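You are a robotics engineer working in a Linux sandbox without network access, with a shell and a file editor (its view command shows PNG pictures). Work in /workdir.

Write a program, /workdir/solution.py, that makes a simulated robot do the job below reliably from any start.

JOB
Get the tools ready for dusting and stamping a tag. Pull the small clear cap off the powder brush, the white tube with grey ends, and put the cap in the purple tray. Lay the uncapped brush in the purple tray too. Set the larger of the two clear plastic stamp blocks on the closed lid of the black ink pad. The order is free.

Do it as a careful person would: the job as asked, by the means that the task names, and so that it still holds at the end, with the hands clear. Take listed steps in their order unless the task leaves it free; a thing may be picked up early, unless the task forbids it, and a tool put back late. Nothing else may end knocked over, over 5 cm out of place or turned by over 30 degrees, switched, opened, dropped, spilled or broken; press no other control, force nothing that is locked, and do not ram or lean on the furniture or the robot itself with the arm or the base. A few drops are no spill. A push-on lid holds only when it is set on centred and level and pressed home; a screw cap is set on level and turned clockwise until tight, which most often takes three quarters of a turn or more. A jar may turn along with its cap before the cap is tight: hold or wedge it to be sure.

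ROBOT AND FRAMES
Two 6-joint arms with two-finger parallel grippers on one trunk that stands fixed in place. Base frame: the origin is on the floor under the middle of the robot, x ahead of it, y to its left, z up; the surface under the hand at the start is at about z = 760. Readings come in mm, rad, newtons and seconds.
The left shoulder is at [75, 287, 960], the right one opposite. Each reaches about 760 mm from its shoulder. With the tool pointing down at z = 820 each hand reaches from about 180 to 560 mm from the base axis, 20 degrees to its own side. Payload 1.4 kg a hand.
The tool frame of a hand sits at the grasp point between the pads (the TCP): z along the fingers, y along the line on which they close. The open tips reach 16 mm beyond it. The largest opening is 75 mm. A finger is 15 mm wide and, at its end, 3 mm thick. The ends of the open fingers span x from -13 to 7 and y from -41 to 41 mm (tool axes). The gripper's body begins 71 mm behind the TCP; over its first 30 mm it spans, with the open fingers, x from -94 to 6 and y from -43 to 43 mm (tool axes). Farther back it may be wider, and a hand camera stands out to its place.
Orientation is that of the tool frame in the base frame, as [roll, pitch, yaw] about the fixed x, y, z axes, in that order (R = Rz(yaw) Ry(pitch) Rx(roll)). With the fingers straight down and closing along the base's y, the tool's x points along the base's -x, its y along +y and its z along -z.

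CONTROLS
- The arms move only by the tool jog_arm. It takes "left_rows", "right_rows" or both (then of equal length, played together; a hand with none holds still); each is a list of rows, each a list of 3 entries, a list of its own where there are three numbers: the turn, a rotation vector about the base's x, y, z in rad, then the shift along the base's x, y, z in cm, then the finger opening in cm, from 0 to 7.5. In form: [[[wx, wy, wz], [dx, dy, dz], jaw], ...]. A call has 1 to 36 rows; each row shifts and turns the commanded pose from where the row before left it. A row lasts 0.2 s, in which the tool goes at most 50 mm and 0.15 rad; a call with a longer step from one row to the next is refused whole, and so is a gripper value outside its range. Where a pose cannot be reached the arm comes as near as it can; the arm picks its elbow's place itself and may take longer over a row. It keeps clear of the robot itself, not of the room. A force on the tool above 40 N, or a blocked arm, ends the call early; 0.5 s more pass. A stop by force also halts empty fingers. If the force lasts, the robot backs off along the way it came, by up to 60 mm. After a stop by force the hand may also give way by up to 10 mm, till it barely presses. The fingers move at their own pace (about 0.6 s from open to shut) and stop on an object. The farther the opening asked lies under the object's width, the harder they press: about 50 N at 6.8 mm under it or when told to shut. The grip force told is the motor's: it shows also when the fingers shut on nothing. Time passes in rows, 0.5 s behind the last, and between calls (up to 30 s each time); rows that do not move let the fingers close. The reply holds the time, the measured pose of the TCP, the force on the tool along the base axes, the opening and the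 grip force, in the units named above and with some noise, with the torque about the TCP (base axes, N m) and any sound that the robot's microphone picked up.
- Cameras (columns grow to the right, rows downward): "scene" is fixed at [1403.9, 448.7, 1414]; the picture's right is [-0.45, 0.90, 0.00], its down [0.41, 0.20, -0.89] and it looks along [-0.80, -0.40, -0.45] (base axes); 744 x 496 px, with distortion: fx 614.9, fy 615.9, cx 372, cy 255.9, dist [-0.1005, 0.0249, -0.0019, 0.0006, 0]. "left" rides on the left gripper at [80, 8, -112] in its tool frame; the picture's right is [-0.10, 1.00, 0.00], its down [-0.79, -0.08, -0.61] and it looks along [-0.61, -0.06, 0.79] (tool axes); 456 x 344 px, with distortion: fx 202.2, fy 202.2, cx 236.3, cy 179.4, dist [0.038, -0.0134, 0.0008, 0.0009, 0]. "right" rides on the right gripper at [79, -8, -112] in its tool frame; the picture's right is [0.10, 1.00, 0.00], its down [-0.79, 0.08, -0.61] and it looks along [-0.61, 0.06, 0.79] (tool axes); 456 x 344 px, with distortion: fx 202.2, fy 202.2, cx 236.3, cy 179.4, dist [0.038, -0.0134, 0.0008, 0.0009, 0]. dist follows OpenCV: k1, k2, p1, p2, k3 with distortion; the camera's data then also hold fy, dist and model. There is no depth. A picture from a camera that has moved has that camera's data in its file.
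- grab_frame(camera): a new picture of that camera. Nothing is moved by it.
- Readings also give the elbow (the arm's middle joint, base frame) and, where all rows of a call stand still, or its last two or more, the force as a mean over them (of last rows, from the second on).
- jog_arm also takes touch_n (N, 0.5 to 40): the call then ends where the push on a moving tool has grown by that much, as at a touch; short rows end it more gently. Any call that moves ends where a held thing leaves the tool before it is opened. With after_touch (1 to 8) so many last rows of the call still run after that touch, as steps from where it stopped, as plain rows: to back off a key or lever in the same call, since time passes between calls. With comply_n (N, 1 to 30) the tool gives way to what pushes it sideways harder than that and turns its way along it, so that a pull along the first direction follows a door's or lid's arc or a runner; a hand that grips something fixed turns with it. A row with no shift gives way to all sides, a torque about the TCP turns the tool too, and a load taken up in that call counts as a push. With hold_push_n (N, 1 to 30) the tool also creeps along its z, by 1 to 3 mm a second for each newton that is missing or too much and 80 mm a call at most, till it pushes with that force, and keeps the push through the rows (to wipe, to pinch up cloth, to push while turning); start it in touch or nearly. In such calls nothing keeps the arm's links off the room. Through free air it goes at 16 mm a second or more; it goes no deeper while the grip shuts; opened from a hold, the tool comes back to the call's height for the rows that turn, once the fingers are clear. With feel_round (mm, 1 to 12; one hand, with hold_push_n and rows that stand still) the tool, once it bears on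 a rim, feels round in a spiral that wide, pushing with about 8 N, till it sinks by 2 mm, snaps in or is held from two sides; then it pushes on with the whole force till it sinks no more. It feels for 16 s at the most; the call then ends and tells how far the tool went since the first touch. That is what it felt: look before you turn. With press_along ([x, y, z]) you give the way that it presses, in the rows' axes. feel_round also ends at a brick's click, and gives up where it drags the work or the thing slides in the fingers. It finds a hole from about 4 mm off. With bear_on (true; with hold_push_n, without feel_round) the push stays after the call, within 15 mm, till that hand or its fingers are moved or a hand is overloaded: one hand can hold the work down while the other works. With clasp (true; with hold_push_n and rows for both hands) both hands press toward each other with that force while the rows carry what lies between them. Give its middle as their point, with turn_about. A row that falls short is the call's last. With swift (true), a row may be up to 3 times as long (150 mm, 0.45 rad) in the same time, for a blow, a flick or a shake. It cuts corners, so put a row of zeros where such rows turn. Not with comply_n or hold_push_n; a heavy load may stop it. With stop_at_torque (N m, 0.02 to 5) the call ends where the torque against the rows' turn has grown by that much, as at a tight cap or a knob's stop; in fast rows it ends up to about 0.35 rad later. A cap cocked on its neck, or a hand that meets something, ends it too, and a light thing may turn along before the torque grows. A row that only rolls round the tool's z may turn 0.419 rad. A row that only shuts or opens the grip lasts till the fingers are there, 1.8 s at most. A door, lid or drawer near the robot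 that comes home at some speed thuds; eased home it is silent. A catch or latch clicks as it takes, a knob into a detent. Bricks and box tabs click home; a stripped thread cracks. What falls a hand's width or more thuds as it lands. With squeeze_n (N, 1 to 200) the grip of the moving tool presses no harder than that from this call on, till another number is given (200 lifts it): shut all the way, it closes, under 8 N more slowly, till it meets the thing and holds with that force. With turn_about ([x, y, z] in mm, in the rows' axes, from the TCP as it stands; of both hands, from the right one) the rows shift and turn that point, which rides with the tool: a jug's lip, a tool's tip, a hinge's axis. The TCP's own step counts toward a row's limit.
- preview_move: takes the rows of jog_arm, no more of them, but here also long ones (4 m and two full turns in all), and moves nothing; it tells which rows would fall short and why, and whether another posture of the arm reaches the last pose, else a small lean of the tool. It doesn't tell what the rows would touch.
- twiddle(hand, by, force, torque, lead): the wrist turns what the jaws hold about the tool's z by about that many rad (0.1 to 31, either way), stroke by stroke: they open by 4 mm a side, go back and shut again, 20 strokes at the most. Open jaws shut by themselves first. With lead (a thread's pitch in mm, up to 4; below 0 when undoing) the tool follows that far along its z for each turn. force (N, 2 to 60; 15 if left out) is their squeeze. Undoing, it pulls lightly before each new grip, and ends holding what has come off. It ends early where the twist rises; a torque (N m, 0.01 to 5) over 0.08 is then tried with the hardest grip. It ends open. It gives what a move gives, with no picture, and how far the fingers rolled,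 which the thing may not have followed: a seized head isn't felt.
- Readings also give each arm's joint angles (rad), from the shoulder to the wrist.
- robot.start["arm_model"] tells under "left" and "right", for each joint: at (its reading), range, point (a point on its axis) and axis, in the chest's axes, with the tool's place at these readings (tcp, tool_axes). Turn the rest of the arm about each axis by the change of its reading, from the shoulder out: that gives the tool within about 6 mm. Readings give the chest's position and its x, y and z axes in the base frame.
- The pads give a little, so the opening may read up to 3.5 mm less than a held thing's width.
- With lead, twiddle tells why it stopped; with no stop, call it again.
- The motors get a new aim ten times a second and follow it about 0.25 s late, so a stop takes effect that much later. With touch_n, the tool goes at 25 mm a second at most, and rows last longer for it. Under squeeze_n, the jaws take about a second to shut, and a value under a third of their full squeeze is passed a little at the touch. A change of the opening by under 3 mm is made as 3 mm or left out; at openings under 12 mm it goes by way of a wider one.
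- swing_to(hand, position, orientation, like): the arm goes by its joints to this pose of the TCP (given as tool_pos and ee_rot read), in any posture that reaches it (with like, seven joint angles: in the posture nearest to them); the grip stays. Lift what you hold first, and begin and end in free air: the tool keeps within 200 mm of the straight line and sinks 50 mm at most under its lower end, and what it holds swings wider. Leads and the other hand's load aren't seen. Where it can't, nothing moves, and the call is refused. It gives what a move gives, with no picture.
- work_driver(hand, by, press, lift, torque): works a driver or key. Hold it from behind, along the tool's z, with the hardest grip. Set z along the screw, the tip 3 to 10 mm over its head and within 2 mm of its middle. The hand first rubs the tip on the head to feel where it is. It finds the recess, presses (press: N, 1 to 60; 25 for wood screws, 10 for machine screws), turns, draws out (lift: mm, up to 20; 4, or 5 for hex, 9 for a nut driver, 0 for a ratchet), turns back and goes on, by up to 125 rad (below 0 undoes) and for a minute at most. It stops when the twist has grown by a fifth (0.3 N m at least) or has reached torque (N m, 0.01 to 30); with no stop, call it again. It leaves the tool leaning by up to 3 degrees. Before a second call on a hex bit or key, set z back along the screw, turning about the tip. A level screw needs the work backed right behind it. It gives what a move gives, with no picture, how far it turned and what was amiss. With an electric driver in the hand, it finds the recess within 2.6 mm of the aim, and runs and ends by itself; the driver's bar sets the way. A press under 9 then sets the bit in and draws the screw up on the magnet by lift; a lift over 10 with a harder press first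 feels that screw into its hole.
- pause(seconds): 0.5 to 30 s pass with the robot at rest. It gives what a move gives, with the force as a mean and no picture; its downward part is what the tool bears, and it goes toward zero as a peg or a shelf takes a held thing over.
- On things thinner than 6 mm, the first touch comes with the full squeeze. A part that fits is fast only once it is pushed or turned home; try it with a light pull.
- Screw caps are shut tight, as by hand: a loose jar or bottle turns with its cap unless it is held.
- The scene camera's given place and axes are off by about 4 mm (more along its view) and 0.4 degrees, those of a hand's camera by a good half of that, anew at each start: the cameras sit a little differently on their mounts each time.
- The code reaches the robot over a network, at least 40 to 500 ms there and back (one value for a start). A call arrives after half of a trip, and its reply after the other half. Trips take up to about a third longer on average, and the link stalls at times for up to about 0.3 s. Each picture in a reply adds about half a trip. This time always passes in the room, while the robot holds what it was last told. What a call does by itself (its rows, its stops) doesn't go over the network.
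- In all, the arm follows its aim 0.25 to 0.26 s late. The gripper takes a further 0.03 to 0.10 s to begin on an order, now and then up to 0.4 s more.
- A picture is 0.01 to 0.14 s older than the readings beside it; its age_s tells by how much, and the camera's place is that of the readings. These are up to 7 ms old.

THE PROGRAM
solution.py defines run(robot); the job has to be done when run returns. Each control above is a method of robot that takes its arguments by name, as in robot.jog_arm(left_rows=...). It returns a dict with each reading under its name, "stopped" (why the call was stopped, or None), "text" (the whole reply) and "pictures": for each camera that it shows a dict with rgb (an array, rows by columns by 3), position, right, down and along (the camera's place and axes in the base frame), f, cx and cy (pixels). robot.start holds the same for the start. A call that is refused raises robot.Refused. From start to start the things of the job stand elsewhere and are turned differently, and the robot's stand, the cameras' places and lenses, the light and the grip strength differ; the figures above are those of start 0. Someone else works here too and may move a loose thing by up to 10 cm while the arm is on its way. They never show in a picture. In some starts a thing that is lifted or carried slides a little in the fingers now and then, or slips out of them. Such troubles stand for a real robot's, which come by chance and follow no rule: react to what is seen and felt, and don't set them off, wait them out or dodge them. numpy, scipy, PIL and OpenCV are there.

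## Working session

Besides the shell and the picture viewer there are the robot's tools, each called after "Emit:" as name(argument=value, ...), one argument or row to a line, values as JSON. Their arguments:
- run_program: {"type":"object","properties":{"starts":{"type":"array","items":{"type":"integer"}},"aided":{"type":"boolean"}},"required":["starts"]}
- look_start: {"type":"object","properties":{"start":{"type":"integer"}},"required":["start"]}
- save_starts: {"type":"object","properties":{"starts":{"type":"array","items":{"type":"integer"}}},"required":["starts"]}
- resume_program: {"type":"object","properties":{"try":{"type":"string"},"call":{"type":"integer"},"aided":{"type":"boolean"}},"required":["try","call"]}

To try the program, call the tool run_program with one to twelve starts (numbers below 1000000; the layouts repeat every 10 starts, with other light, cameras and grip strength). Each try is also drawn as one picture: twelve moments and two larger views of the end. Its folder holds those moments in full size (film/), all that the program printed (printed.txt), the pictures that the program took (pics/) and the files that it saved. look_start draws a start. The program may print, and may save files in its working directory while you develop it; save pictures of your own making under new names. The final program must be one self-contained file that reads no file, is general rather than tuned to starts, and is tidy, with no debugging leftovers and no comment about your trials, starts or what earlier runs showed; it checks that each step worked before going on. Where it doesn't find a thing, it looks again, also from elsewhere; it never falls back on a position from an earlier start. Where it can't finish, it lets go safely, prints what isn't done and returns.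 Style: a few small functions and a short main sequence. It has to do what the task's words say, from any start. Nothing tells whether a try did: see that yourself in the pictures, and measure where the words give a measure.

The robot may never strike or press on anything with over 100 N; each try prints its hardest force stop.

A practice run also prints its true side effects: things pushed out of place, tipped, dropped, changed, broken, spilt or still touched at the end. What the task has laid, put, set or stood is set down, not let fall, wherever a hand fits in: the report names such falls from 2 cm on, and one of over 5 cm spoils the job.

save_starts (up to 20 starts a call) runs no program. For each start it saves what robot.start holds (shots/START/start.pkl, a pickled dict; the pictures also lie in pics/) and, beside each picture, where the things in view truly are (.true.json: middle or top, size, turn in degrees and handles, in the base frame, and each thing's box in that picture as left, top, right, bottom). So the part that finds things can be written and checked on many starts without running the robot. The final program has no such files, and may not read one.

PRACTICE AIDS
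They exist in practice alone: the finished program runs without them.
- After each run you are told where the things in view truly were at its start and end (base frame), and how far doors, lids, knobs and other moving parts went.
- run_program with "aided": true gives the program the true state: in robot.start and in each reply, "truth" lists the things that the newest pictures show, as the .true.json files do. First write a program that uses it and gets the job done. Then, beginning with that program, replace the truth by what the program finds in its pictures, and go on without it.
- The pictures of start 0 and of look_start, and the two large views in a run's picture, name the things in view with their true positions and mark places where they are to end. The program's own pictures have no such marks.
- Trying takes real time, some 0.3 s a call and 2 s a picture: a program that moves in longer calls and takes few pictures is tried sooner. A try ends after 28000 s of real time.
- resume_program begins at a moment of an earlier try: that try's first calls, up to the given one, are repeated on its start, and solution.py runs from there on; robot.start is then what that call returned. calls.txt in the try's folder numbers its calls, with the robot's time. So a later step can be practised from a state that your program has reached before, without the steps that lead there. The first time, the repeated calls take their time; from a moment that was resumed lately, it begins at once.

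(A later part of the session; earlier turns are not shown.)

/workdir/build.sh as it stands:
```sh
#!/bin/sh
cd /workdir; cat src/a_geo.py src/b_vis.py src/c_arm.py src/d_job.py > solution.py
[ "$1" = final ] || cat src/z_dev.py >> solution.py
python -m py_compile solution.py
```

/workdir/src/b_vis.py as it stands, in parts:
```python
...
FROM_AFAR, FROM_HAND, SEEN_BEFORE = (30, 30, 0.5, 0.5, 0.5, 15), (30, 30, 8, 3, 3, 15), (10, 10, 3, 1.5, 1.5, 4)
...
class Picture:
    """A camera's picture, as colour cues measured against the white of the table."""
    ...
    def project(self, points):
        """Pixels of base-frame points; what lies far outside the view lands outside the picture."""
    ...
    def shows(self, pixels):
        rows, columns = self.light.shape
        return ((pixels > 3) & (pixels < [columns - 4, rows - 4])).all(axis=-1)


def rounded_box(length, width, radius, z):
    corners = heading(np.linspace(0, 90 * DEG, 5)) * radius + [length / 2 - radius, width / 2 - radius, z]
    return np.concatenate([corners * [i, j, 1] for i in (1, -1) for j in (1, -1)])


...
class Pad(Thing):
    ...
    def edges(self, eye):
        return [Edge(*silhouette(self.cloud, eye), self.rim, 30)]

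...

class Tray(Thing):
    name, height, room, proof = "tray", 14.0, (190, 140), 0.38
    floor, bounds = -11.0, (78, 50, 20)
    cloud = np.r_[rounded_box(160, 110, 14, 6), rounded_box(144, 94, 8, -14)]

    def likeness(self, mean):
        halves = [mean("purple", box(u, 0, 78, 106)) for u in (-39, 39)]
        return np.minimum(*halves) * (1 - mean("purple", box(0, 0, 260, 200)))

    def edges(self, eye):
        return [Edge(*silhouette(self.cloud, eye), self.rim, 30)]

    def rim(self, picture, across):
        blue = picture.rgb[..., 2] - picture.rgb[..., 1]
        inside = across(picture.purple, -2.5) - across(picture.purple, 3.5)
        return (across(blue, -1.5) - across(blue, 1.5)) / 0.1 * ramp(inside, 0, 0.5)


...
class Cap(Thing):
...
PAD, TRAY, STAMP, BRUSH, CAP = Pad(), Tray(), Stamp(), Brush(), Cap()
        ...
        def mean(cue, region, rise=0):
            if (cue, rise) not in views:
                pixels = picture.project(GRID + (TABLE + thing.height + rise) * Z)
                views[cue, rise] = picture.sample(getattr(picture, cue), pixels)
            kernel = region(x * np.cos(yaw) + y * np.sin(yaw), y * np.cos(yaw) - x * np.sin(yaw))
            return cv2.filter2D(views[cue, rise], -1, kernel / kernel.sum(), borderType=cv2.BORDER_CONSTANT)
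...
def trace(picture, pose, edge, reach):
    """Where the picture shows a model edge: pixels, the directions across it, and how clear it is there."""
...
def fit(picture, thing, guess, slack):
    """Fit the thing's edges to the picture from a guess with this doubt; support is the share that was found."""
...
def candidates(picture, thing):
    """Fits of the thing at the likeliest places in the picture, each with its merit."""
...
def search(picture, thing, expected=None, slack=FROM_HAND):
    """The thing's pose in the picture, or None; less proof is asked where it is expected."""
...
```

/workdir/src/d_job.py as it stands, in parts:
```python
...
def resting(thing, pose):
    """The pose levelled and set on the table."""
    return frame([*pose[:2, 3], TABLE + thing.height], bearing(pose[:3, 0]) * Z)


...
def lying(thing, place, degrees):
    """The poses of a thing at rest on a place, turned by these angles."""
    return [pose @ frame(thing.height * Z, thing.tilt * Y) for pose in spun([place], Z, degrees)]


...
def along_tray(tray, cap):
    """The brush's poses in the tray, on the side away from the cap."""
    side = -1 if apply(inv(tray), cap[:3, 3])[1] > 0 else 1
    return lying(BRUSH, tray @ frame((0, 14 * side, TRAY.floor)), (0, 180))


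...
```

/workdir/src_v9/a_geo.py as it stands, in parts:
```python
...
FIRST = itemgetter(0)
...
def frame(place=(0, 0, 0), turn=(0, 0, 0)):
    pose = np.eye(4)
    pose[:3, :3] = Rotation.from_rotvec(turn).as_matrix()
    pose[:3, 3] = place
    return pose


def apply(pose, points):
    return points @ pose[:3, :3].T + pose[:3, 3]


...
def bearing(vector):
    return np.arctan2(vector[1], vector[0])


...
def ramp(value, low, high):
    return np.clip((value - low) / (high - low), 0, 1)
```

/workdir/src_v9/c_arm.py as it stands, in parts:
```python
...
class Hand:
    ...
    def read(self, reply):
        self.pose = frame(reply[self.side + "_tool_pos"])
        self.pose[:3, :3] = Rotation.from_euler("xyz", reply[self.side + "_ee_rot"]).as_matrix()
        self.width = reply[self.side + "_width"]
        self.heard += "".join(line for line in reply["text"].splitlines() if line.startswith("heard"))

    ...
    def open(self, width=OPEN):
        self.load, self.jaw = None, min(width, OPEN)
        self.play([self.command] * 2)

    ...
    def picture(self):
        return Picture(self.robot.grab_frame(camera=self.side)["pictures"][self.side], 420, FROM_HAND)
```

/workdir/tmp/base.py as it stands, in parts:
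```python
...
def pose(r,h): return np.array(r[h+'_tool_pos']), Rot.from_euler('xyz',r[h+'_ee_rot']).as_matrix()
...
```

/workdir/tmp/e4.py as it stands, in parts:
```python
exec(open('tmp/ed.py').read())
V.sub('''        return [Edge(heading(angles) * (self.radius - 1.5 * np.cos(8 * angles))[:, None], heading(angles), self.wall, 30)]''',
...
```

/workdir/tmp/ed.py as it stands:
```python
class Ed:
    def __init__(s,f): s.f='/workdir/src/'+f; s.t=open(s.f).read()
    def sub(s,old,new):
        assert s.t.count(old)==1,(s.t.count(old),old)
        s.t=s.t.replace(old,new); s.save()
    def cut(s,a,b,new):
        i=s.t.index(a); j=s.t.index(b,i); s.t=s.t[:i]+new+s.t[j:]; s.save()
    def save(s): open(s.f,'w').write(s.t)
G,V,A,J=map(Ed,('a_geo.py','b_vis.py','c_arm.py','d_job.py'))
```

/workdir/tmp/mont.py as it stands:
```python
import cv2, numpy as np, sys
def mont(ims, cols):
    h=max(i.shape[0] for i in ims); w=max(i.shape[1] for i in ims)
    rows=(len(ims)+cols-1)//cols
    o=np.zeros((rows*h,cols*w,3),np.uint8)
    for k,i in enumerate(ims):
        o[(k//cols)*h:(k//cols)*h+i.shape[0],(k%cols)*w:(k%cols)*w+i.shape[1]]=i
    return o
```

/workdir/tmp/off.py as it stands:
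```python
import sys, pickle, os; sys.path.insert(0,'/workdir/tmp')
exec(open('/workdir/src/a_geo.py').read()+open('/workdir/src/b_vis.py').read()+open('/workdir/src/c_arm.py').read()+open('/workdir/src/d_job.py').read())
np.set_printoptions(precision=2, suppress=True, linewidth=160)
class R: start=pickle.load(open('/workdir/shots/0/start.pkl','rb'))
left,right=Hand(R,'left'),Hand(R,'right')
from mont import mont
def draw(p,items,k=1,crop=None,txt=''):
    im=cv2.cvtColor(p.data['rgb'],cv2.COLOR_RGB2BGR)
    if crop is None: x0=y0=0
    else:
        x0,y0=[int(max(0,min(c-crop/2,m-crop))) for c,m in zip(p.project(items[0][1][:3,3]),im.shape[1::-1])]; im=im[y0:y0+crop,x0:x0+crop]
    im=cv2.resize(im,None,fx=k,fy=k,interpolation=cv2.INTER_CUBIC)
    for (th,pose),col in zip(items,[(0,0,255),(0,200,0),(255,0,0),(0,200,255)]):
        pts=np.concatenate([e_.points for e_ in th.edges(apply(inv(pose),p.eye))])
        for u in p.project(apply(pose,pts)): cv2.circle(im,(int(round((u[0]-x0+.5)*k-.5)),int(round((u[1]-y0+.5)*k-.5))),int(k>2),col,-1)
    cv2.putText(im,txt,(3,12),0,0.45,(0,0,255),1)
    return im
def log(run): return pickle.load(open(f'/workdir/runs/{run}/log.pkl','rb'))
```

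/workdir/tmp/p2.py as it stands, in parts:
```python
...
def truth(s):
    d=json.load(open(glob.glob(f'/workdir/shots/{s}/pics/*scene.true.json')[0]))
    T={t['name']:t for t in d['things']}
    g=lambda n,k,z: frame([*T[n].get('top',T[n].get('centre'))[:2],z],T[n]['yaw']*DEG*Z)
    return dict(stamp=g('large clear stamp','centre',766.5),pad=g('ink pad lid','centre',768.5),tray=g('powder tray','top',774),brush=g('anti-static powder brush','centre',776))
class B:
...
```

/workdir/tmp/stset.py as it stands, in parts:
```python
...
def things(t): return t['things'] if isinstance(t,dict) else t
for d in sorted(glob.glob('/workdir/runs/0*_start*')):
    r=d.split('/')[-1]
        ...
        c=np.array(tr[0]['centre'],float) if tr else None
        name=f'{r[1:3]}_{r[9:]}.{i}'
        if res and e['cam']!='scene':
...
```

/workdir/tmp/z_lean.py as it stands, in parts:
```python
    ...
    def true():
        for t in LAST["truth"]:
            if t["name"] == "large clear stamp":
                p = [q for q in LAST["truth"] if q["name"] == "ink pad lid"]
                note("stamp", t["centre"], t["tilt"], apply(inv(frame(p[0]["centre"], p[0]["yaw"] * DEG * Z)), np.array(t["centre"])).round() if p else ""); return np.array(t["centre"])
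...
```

View /workdir/tmp/m0.png

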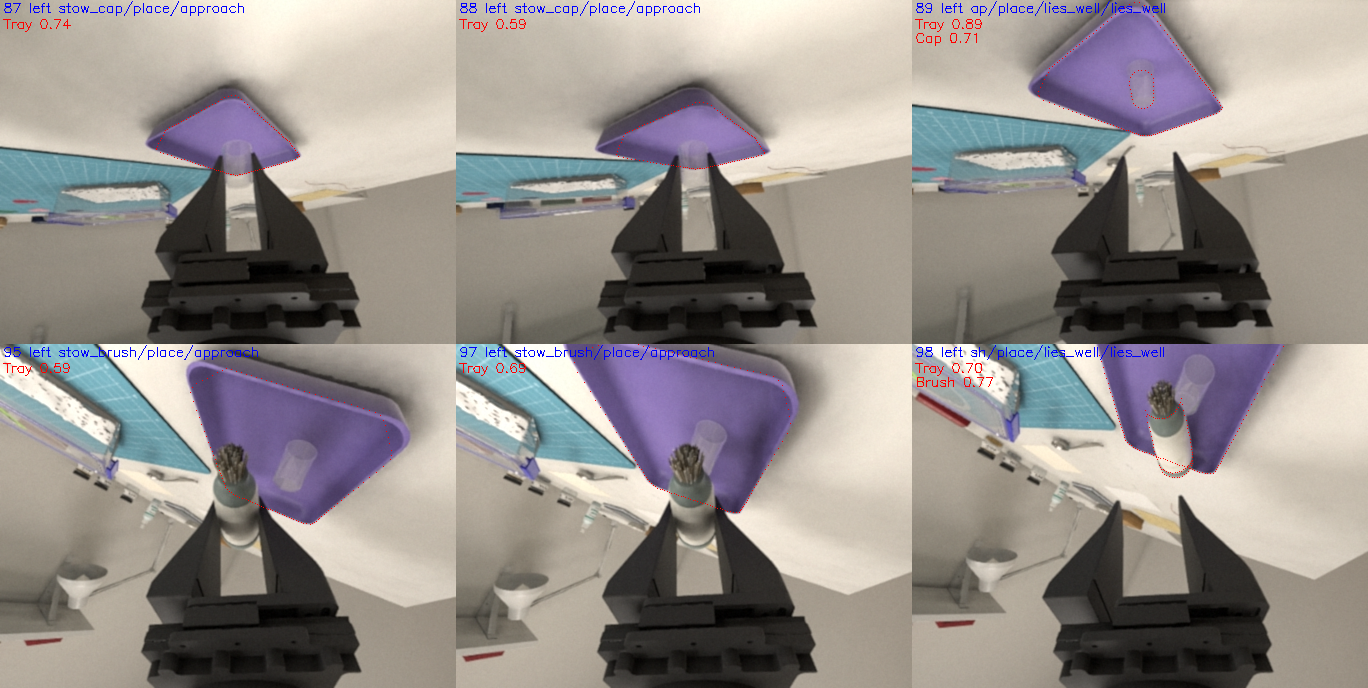

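```bash
cd /workdir && cat > tmp/p6.py <<'E'
exec(open('/workdir/tmp/off.py').read())
L=log('037_start131'); ims=[]
for i in 87,88,95:
    e=L[i]; p=Picture(e['data'],420,FROM_HAND); pose=e['result'][0][2]
    u=p.project(pose[:3,3]); W=220; H=150; x0,y0=[int(max(0,min(a-s/2,m-s))) for a,m,s in zip(u,(456,344),(W,H))]
    cr=lambda im: cv2.resize(im[y0:y0+H,x0:x0+W],None,fx=2,fy=2,interpolation=cv2.INTER_CUBIC)
    g=lambda a: cv2.cvtColor(np.clip(a,0,255).astype(np.uint8),cv2.COLOR_GRAY2BGR)
    ims+=[cr(cv2.cvtColor(e['data']['rgb'],cv2.COLOR_RGB2BGR)),cr(g(255*p.purple)),cr(g(50+800*(p.rgb[...,2]-p.rgb[...,1])))]
    if i==88:
        for y in range(78,112,2): print(y,p.rgb[y,210],'%.2f %.2f'%(p.blue[y,210],p.purple[y,210]))
cv2.imwrite('/workdir/tmp/m0.png',mont(ims,3))
E
OMP_NUM_THREADS=1 python tmp/p6.py; grep -h "search left tray" runs/02[6-9]*/notes.txt runs/03*/notes.txt | awk '{print}' | wc -l; grep -H "LIES cap" runs/02[6-9]*/notes.txt runs/03*/notes.txt | sed 's/runs.//; s/.notes.txt.*LIES cap//' | column -c 160
```

```text
78 [0.73 0.73 0.73] 0.01 0.00
80 [0.71 0.7  0.71] 0.01 0.00
82 [0.68 0.67 0.67] 0.01 0.00
84 [0.62 0.61 0.63] 0.02 0.00
86 [0.56 0.56 0.57] 0.02 0.00
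88 [0.51 0.51 0.52] 0.02 0.00
90 [0.47 0.47 0.48] 0.02 0.00
92 [0.39 0.38 0.39] 0.02 0.00
94 [0.26 0.25 0.26] 0.04 0.00
96 [0.33 0.32 0.35] 0.08 0.00
98 [0.34 0.33 0.39] 0.15 0.20
100 [0.29 0.27 0.34] 0.20 0.42
102 [0.3  0.28 0.36] 0.24 0.56
104 [0.29 0.26 0.35] 0.26 0.62
106 [0.3  0.27 0.37] 0.28 0.73
108 [0.31 0.28 0.39] 0.30 0.81
110 [0.31 0.29 0.41] 0.32 0.87
349bash: column: command not found
```

View /workdir/tmp/m0.png

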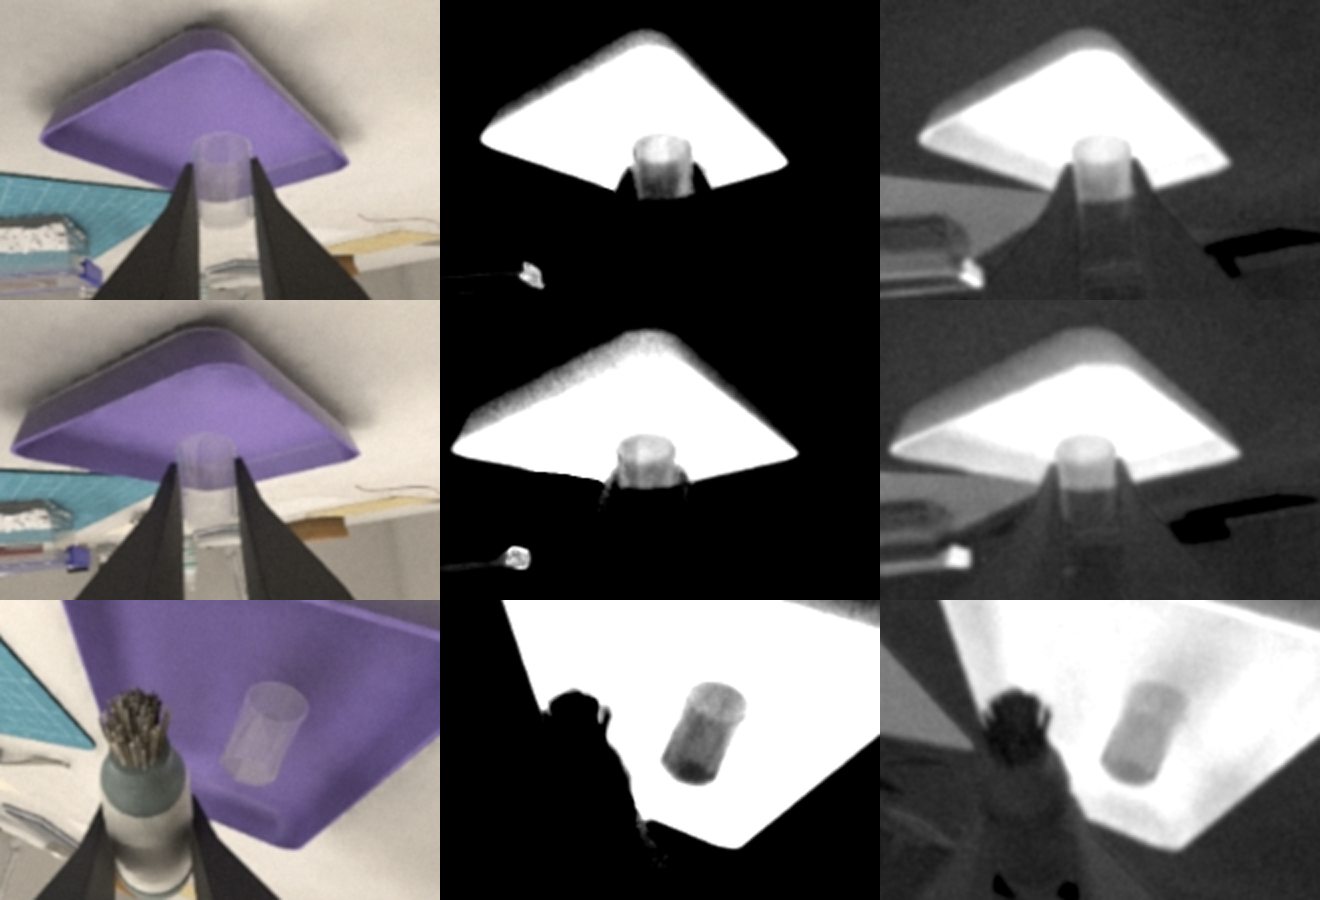

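```bash
cd /workdir && cat > tmp/trset.py <<'E'
exec(open('/workdir/tmp/off.py').read())
import glob, json
S=[]
def things(t): return t['things'] if isinstance(t,dict) else t
for d in sorted(glob.glob('/workdir/runs/0*_start*')):
    r=d.split('/')[-1]
    if r<'026' or not os.path.exists(d+'/log.pkl'): continue
    seq=[]
    for i,e in enumerate(log(r)):
        res=[q for q in e.get('result',[]) if q[0]=='Tray']
        if res and e['cam']!='scene' and len(seq)<7:
            tr=[t for t in things(e['truth']) if t['name']=='powder tray'] if e['truth'] else []
            seq.append((f'{r[1:3]}_{r[9:]}.{i}',e['data'],e['tag'],res[0][1],res[0][2],res[0][3],np.array(tr[0].get('top',tr[0].get('centre')),float) if tr else None,i))
    if seq: S.append(seq)
print(len(S),sum(map(len,S))); pickle.dump(S,open('/workdir/tmp/trset.pkl','wb'))
ims=[]
for seq in S[::3]:
    name,data=seq[1][:2]; p=Picture(data); u=p.project(seq[1][4][:3,3]); W=300; H=180; x0,y0=[int(max(0,min(a-s/2,m-s))) for a,m,s in zip(u,(456,344),(W,H))]
    im=cv2.cvtColor(np.clip(30+700*(p.rgb[...,2]-p.rgb[...,1]),0,255).astype(np.uint8),cv2.COLOR_GRAY2BGR)[y0:y0+H,x0:x0+W].copy(); cv2.putText(im,name,(2,12),0,.45,(0,0,255),1); ims.append(im)
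cv2.imwrite('/workdir/tmp/m0.png',mont(ims,4))
E
OMP_NUM_THREADS=1 python tmp/trset.py; grep -H "LIES cap" runs/02[6-9]*/notes.txt runs/03*/notes.txt | sed 's/runs.//; s/.notes.txt.*LIES cap//; s/\.0//g' | tr '\n' ';'
```

```text
56 333
026_start48 False [[-85, 73, -3]];026_start48 True [[-52, 28, -3]];026_start49 True [[-38, 18, -3]];026_start51 True [[-28, 9, -3]];026_start52 True [[-50, 23, -3]];026_start55 True [[57, 26, -3]];026_start57 True [[-55, -43, -3]];027_start60 True [[-59, 19, -3]];027_start61 True [[-35, 9, -3]];027_start62 True [[-49, 34, -3]];027_start63 True [[48, 33, -3]];027_start64 True [[-48, 24, -3]];027_start65 True [[-54, -24, -3]];027_start66 True [[-47, -40, -3]];027_start67 True [[-53, 16, -3]];027_start68 True [[45, 32, -3]];027_start69 True [[-45, 23, -3]];028_start100 True [[-58, 12, -3]];028_start101 True [[-33, 9, -3]];028_start102 True [[-50, 37, -3]];028_start103 True [[53, 33, -3]];028_start104 True [[-50, 22, -3]];028_start105 True [[52, 31, -3]];028_start106 True [[-52, -30, -3]];028_start107 True [[-56, 15, -3]];028_start108 True [[55, 23, -3]];028_start109 True [[-51, 22, -3]];029_start110 True [[-65, 11, -3]];029_start111 True [[-32, 8, -3]];029_start112 True [[-49, 36, -3]];029_start113 True [[48, -19, -3]];029_start114 True [[-49, 14, -3]];029_start115 True [[49, 32, -3]];029_start116 True [[-52, -31, -3]];029_start117 True [[-55, 18, -3]];029_start118 True [[-63, -23, -3]];029_start119 True [[-49, 22, -3]];031_start71 True [[-14, -6, -3]];031_start72 True [[-50, 24, -3]];031_start74 True [[-48, 22, -3]];031_start76 True [[-44, -27, -3]];031_start79 True [[-49, 17, -3]];032_start73 True [[53, 36, -3]];032_start74 True [[-49, 20, -3]];032_start75 True [[54, -15, -3]];032_start78 True [[-66, -27, -3]];034_start75 False [[-98, -5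, -3]];034_start75 False [[-28, 69, -3]];034_start75 False [[-93, -23, -3]];034_start80 True [[-57, -8, -3]];034_start82 True [[-37, 18, -3]];034_start85 True [[52, 34, -3]];037_start131 True [[-7, 2, -3]];037_start137 True [[-48, 23, -3]];
```

View /workdir/tmp/m0.png

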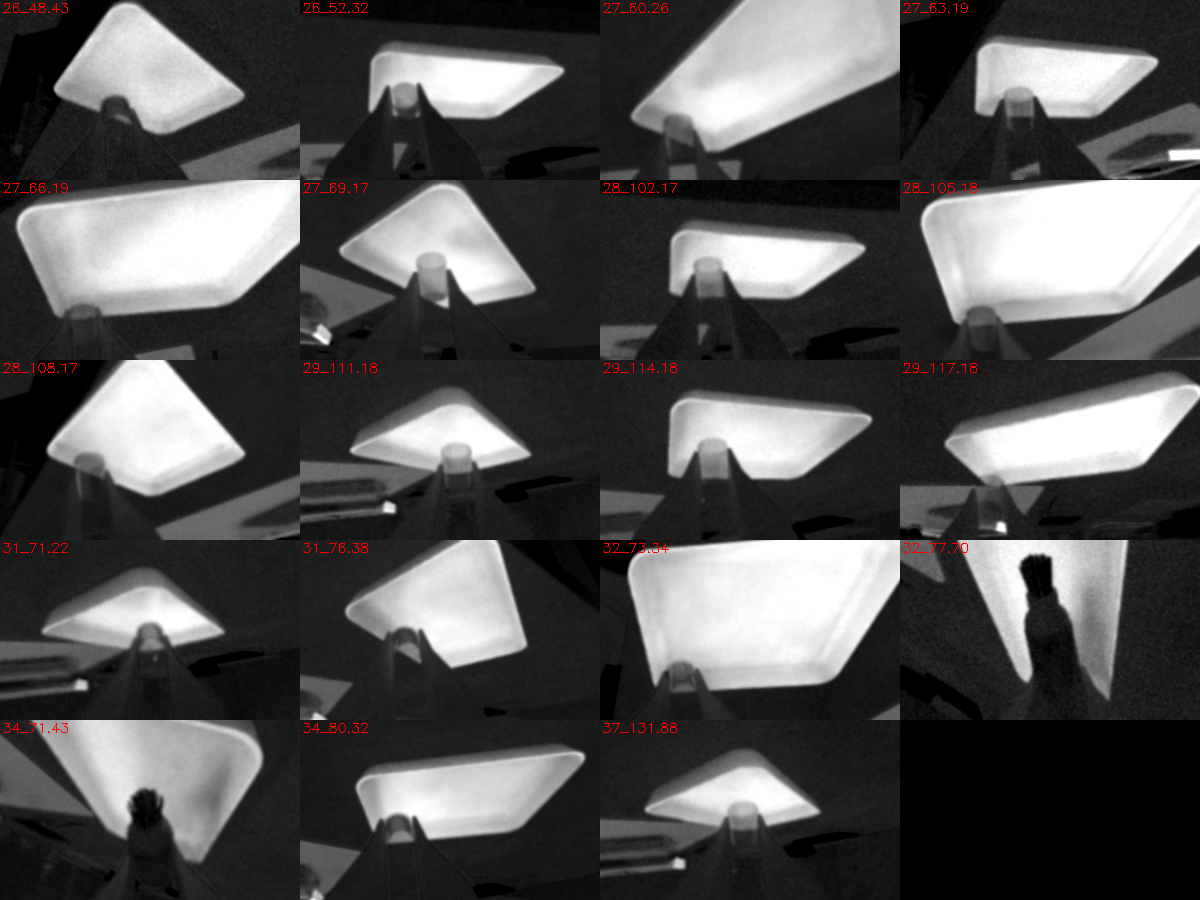

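```bash
cd /workdir && cat > tmp/treval.py <<'E'
"""python tmp/treval.py NAME: tray sequences with the present sources"""
exec(open('/workdir/tmp/off.py').read())
import glob,json
from multiprocessing import Pool
cv2.setNumThreads(1)
S=pickle.load(open('/workdir/tmp/trset.pkl','rb'))
def one(k):
    out=[]; prev=None
    for name,data,tag,exp,old,sup,c,i in S[k]:
        p=Picture(data,420,FROM_HAND); again=prev is not None and prev[0]==i-1 and prev[1]==tag and 'approach' in tag
        if prev is not None and prev[2] is not None: exp=prev[2] if again else resting(TRAY,prev[2])
        r=search(p,TRAY,exp,SEEN_BEFORE if again else FROM_HAND)
        out.append(dict(name=name,tag=tag,r=r,exp=exp,again=again,c=c,sup=0 if r is None else fit(p,TRAY,r,(1,1,1,.3,.3,.3)).support)); prev=(i,tag,r)
    return out
def scene(s):
    st=pickle.load(open(f'/workdir/shots/{s}/start.pkl','rb'))
    t=[t for t in json.load(open(glob.glob(f'/workdir/shots/{s}/pics/*scene.true.json')[0]))['things'] if t['name']=='powder tray']
    if not t: return None
    p=Picture(st['pictures']['scene']); m,r=max(candidates(p,TRAY),key=FIRST)
    return [m,*(r[:2,3]-t[0].get('top',t[0].get('centre'))[:2]),(np.degrees(bearing(r[:3,0]))-t[0]['yaw']+90)%180-90]
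if __name__=='__main__':
    with Pool(2) as P: R_=sum(P.map(one,range(len(S)),2),[]); C=np.array([c for c in P.map(scene,range(40)) if c])
    pickle.dump(R_,open(f'/workdir/tmp/tr_{sys.argv[1]}.pkl','wb'))
    print('none',[r['name'] for r in R_ if r['r'] is None]); R_=[r for r in R_ if r['r'] is not None]
    print('sup',np.percentile([r['sup'] for r in R_],[0,2,10,50]))
    for t,sel in ('again',lambda r:r['again']),('lies',lambda r:'lies' in r['tag']):
        d=np.array([r['r'][:3,3]-r['exp'][:3,3] for r in R_ if sel(r)]); print(t,len(d),'mean',d.mean(0),'xy pct',np.percentile(norm(d[:,:2],axis=1),[50,90,98,100]),'z',np.percentile(abs(d[:,2]),[50,90,100]))
    d=np.array([r['r'][:3,3]-[*r['c'][:2],774] for r in R_ if r['c'] is not None]); print('truth',len(d),d.mean(0),d.std(0))
    print('scene',len(C),'merit',np.percentile(C[:,0],[0,10,50]),'err',C[:,1:].mean(0),C[:,1:].std(0),abs(C[:,1:]).max(0))
E
time OMP_NUM_THREADS=1 python tmp/treval.py old
python - <<'E'
exec(open('tmp/ed.py').read())
V.sub("    cloud = np.r_[rounded_box(160, 110, 14, 6), rounded_box(144, 94, 8, -14)]\n","    cloud = rounded_box(160, 110, 14, 6)\n")
V.sub('''        inside = across(picture.purple, -2.5) - across(picture.purple, 3.5)
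        return (across(blue, -1.5) - across(blue, 1.5)) / 0.1 * ramp(inside, 0, 0.5)
''','''        return (across(blue, -1.5) - across(blue, 1.5)) / 0.1 * across(picture.purple, -2.5)
''')
E
time OMP_NUM_THREADS=1 python tmp/treval.py a
```

```text
none ['32_75.48', '32_75.50']
sup [0.28 0.46 0.56 0.73]
again 119 mean [ 0.03 -1.94  0.34] xy pct [ 2.63  6.74 11.8  14.34] z [0.91 2.36 7.25]
lies 110 mean [-0.04  0.46 -1.05] xy pct [ 4.89 10.09 21.24 26.17] z [ 3.75  8.83 15.07]
truth 203 [ 3.66 -0.07 -1.63] [7.04 4.91 5.91]
scene 40 merit [0.54 0.6  0.69] err [-2.84 -1.45  0.04] [7.   8.1  0.88] [20.66 30.12  2.99]
none ['32_75.48', '32_75.50']
sup [0.3  0.49 0.67 0.8 ]
again 119 mean [-0.05 -1.38  0.28] xy pct [2.07 3.43 5.3  6.39] z [0.7  2.15 4.43]
lies 110 mean [ 0.77  0.27 -0.6 ] xy pct [ 3.45  7.89 13.78 21.99] z [ 4.06  8.82 14.52]
truth 203 [ 0.49  0.1  -1.1 ] [4.2  4.35 5.9 ]
scene 40 merit [0.71 0.76 0.78] err [-0.32 -0.7   0.14] [6.59 7.54 0.48] [17.55 24.78  1.09]
real	2m13.983s
user	4m14.986s
sys	0m1.305s

real	1m34.246s
user	2m58.789s
sys	0m1.647s
```

```bash
cd /workdir && cat > tmp/p7.py <<'E'
exec(open('/workdir/tmp/off.py').read())
S=pickle.load(open('/workdir/tmp/trset.pkl','rb')); R_={r['name']:r for r in pickle.load(open('/workdir/tmp/tr_a.pkl','rb'))}
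items=[(Picture(s[1],420,FROM_HAND),R_[s[0]]['r']) for seq in S[::2] for s in seq[:3:2] if R_[s[0]]['r'] is not None][:36]
for dims in (160,110,14),(160,108,14),(160,112,14),(160,110,11),(160,110,17),(158,110,14),(162,110,14):
    Tray.cloud=rounded_box(*dims,6); out=[]
    for p,r in items:
        s=fit(p,TRAY,r,FROM_HAND); e=TRAY.edges(apply(inv(s.pose),p.eye))[0]; f,n,cl=trace(p,s.pose,e,2.5); miss=((p.project(apply(s.pose,e.points))-f)*n).sum(1)
        out.append((s.support,np.sqrt((cl*np.minimum(miss**2,4)).sum()/cl.sum()),s.pose[2,3]))
    print(dims,np.mean(out,0).round(3).tolist())
Tray.cloud=rounded_box(160,110,14,6)
low=sorted((r for r in R_.values() if r['r'] is not None),key=lambda r:r['sup'])[:8]
big=sorted((r for r in R_.values() if r['r'] is not None and 'lies' in r['tag']),key=lambda r:-norm((r['r']-r['exp'])[:2,3]))[:4]
data={s[0]:s[1] for seq in S for s in seq}
ims=[cv2.resize(draw(Picture(data[r['name']]),[(TRAY,r['r']),(TRAY,r['exp'])],1,None,'%s %.2f'%(r['name'],r['sup'])),(380,287)) for r in low+big]
cv2.imwrite('/workdir/tmp/m0.png',mont(ims,4))
E
OMP_NUM_THREADS=1 python tmp/p7.py
```

```text
(160, 110, 14) [0.878, 0.201, 773.797]
(160, 108, 14) [0.878, 0.217, 774.416]
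(160, 112, 14) [0.878, 0.213, 773.193]
(160, 110, 11) [0.867, 0.299, 773.525]
(160, 110, 17) [0.873, 0.285, 774.197]
(158, 110, 14) [0.878, 0.204, 774.851]
(162, 110, 14) [0.877, 0.209, 772.724]
```

View /workdir/tmp/m0.png

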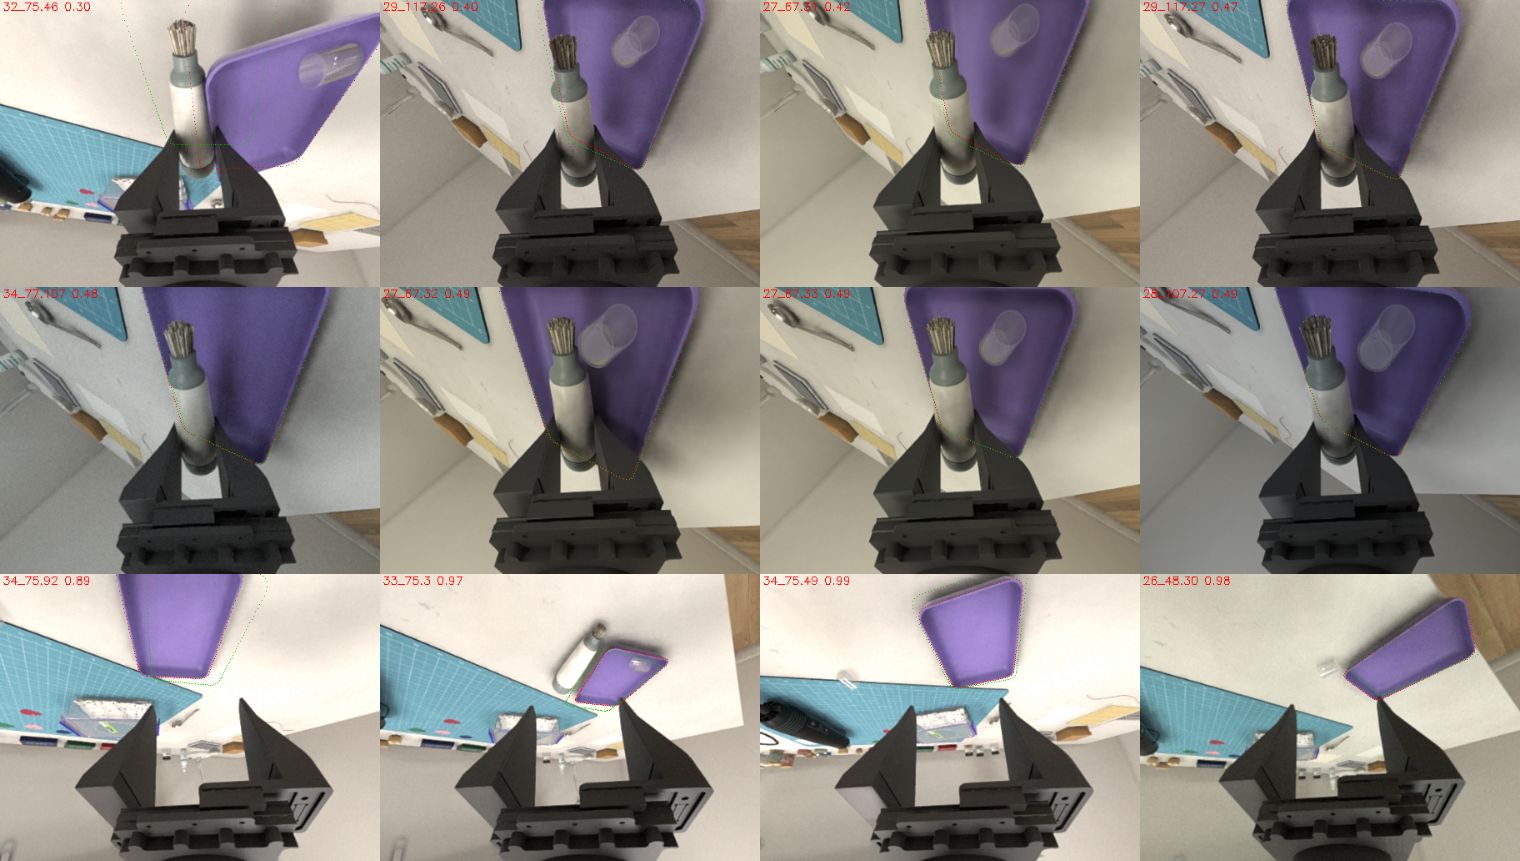

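```bash
cd /workdir && python - <<'E'
exec(open('tmp/ed.py').read())
J.sub('''    """The brush's poses in the tray, on the side away from the cap."""
    side = -1 if apply(inv(tray), cap[:3, 3])[1] > 0 else 1
    return lying(BRUSH, tray @ frame((0, 14 * side, TRAY.floor)), (0, 180))
''','''    """The brush's poses in the tray: on the side away from the cap, and farther out if that is near the middle."""
    aside = apply(inv(tray), cap[:3, 3])[1]
    lane = np.copysign(np.clip(36 - abs(aside), 14, 26), -aside)
    return lying(BRUSH, tray @ frame((0, lane, TRAY.floor)), (0, 180))
''')
V.sub('''class Tray(Thing):
''','''class Tray(Thing):
    """Its rim is fitted, since the foot of its dull outer wall hardly shows."""
''')
E
./build.sh; cat tmp/last.py
```

```text
"""python tmp/last.py NNN : the last left-hand picture of each try of a run"""
import sys, glob, cv2; sys.path.insert(0,'/workdir/tmp')
from mont import mont
ims=[]
for d in sorted(glob.glob(f'/workdir/runs/{sys.argv[1]}_start*')):
    f=sorted(glob.glob(d+'/pics/*left*.png')+glob.glob(d+'/pics/*left*.jpg'))[-1]
    im=cv2.resize(cv2.imread(f),None,fx=0.85,fy=0.85,interpolation=cv2.INTER_AREA); cv2.putText(im,d.split('/')[-1]+' '+f.split('/')[-1],(3,285),0,0.5,(0,255,255),1); ims.append(im)
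cv2.imwrite('/workdir/tmp/m0.png',mont(ims,5 if len(ims)<=10 else 4))
```

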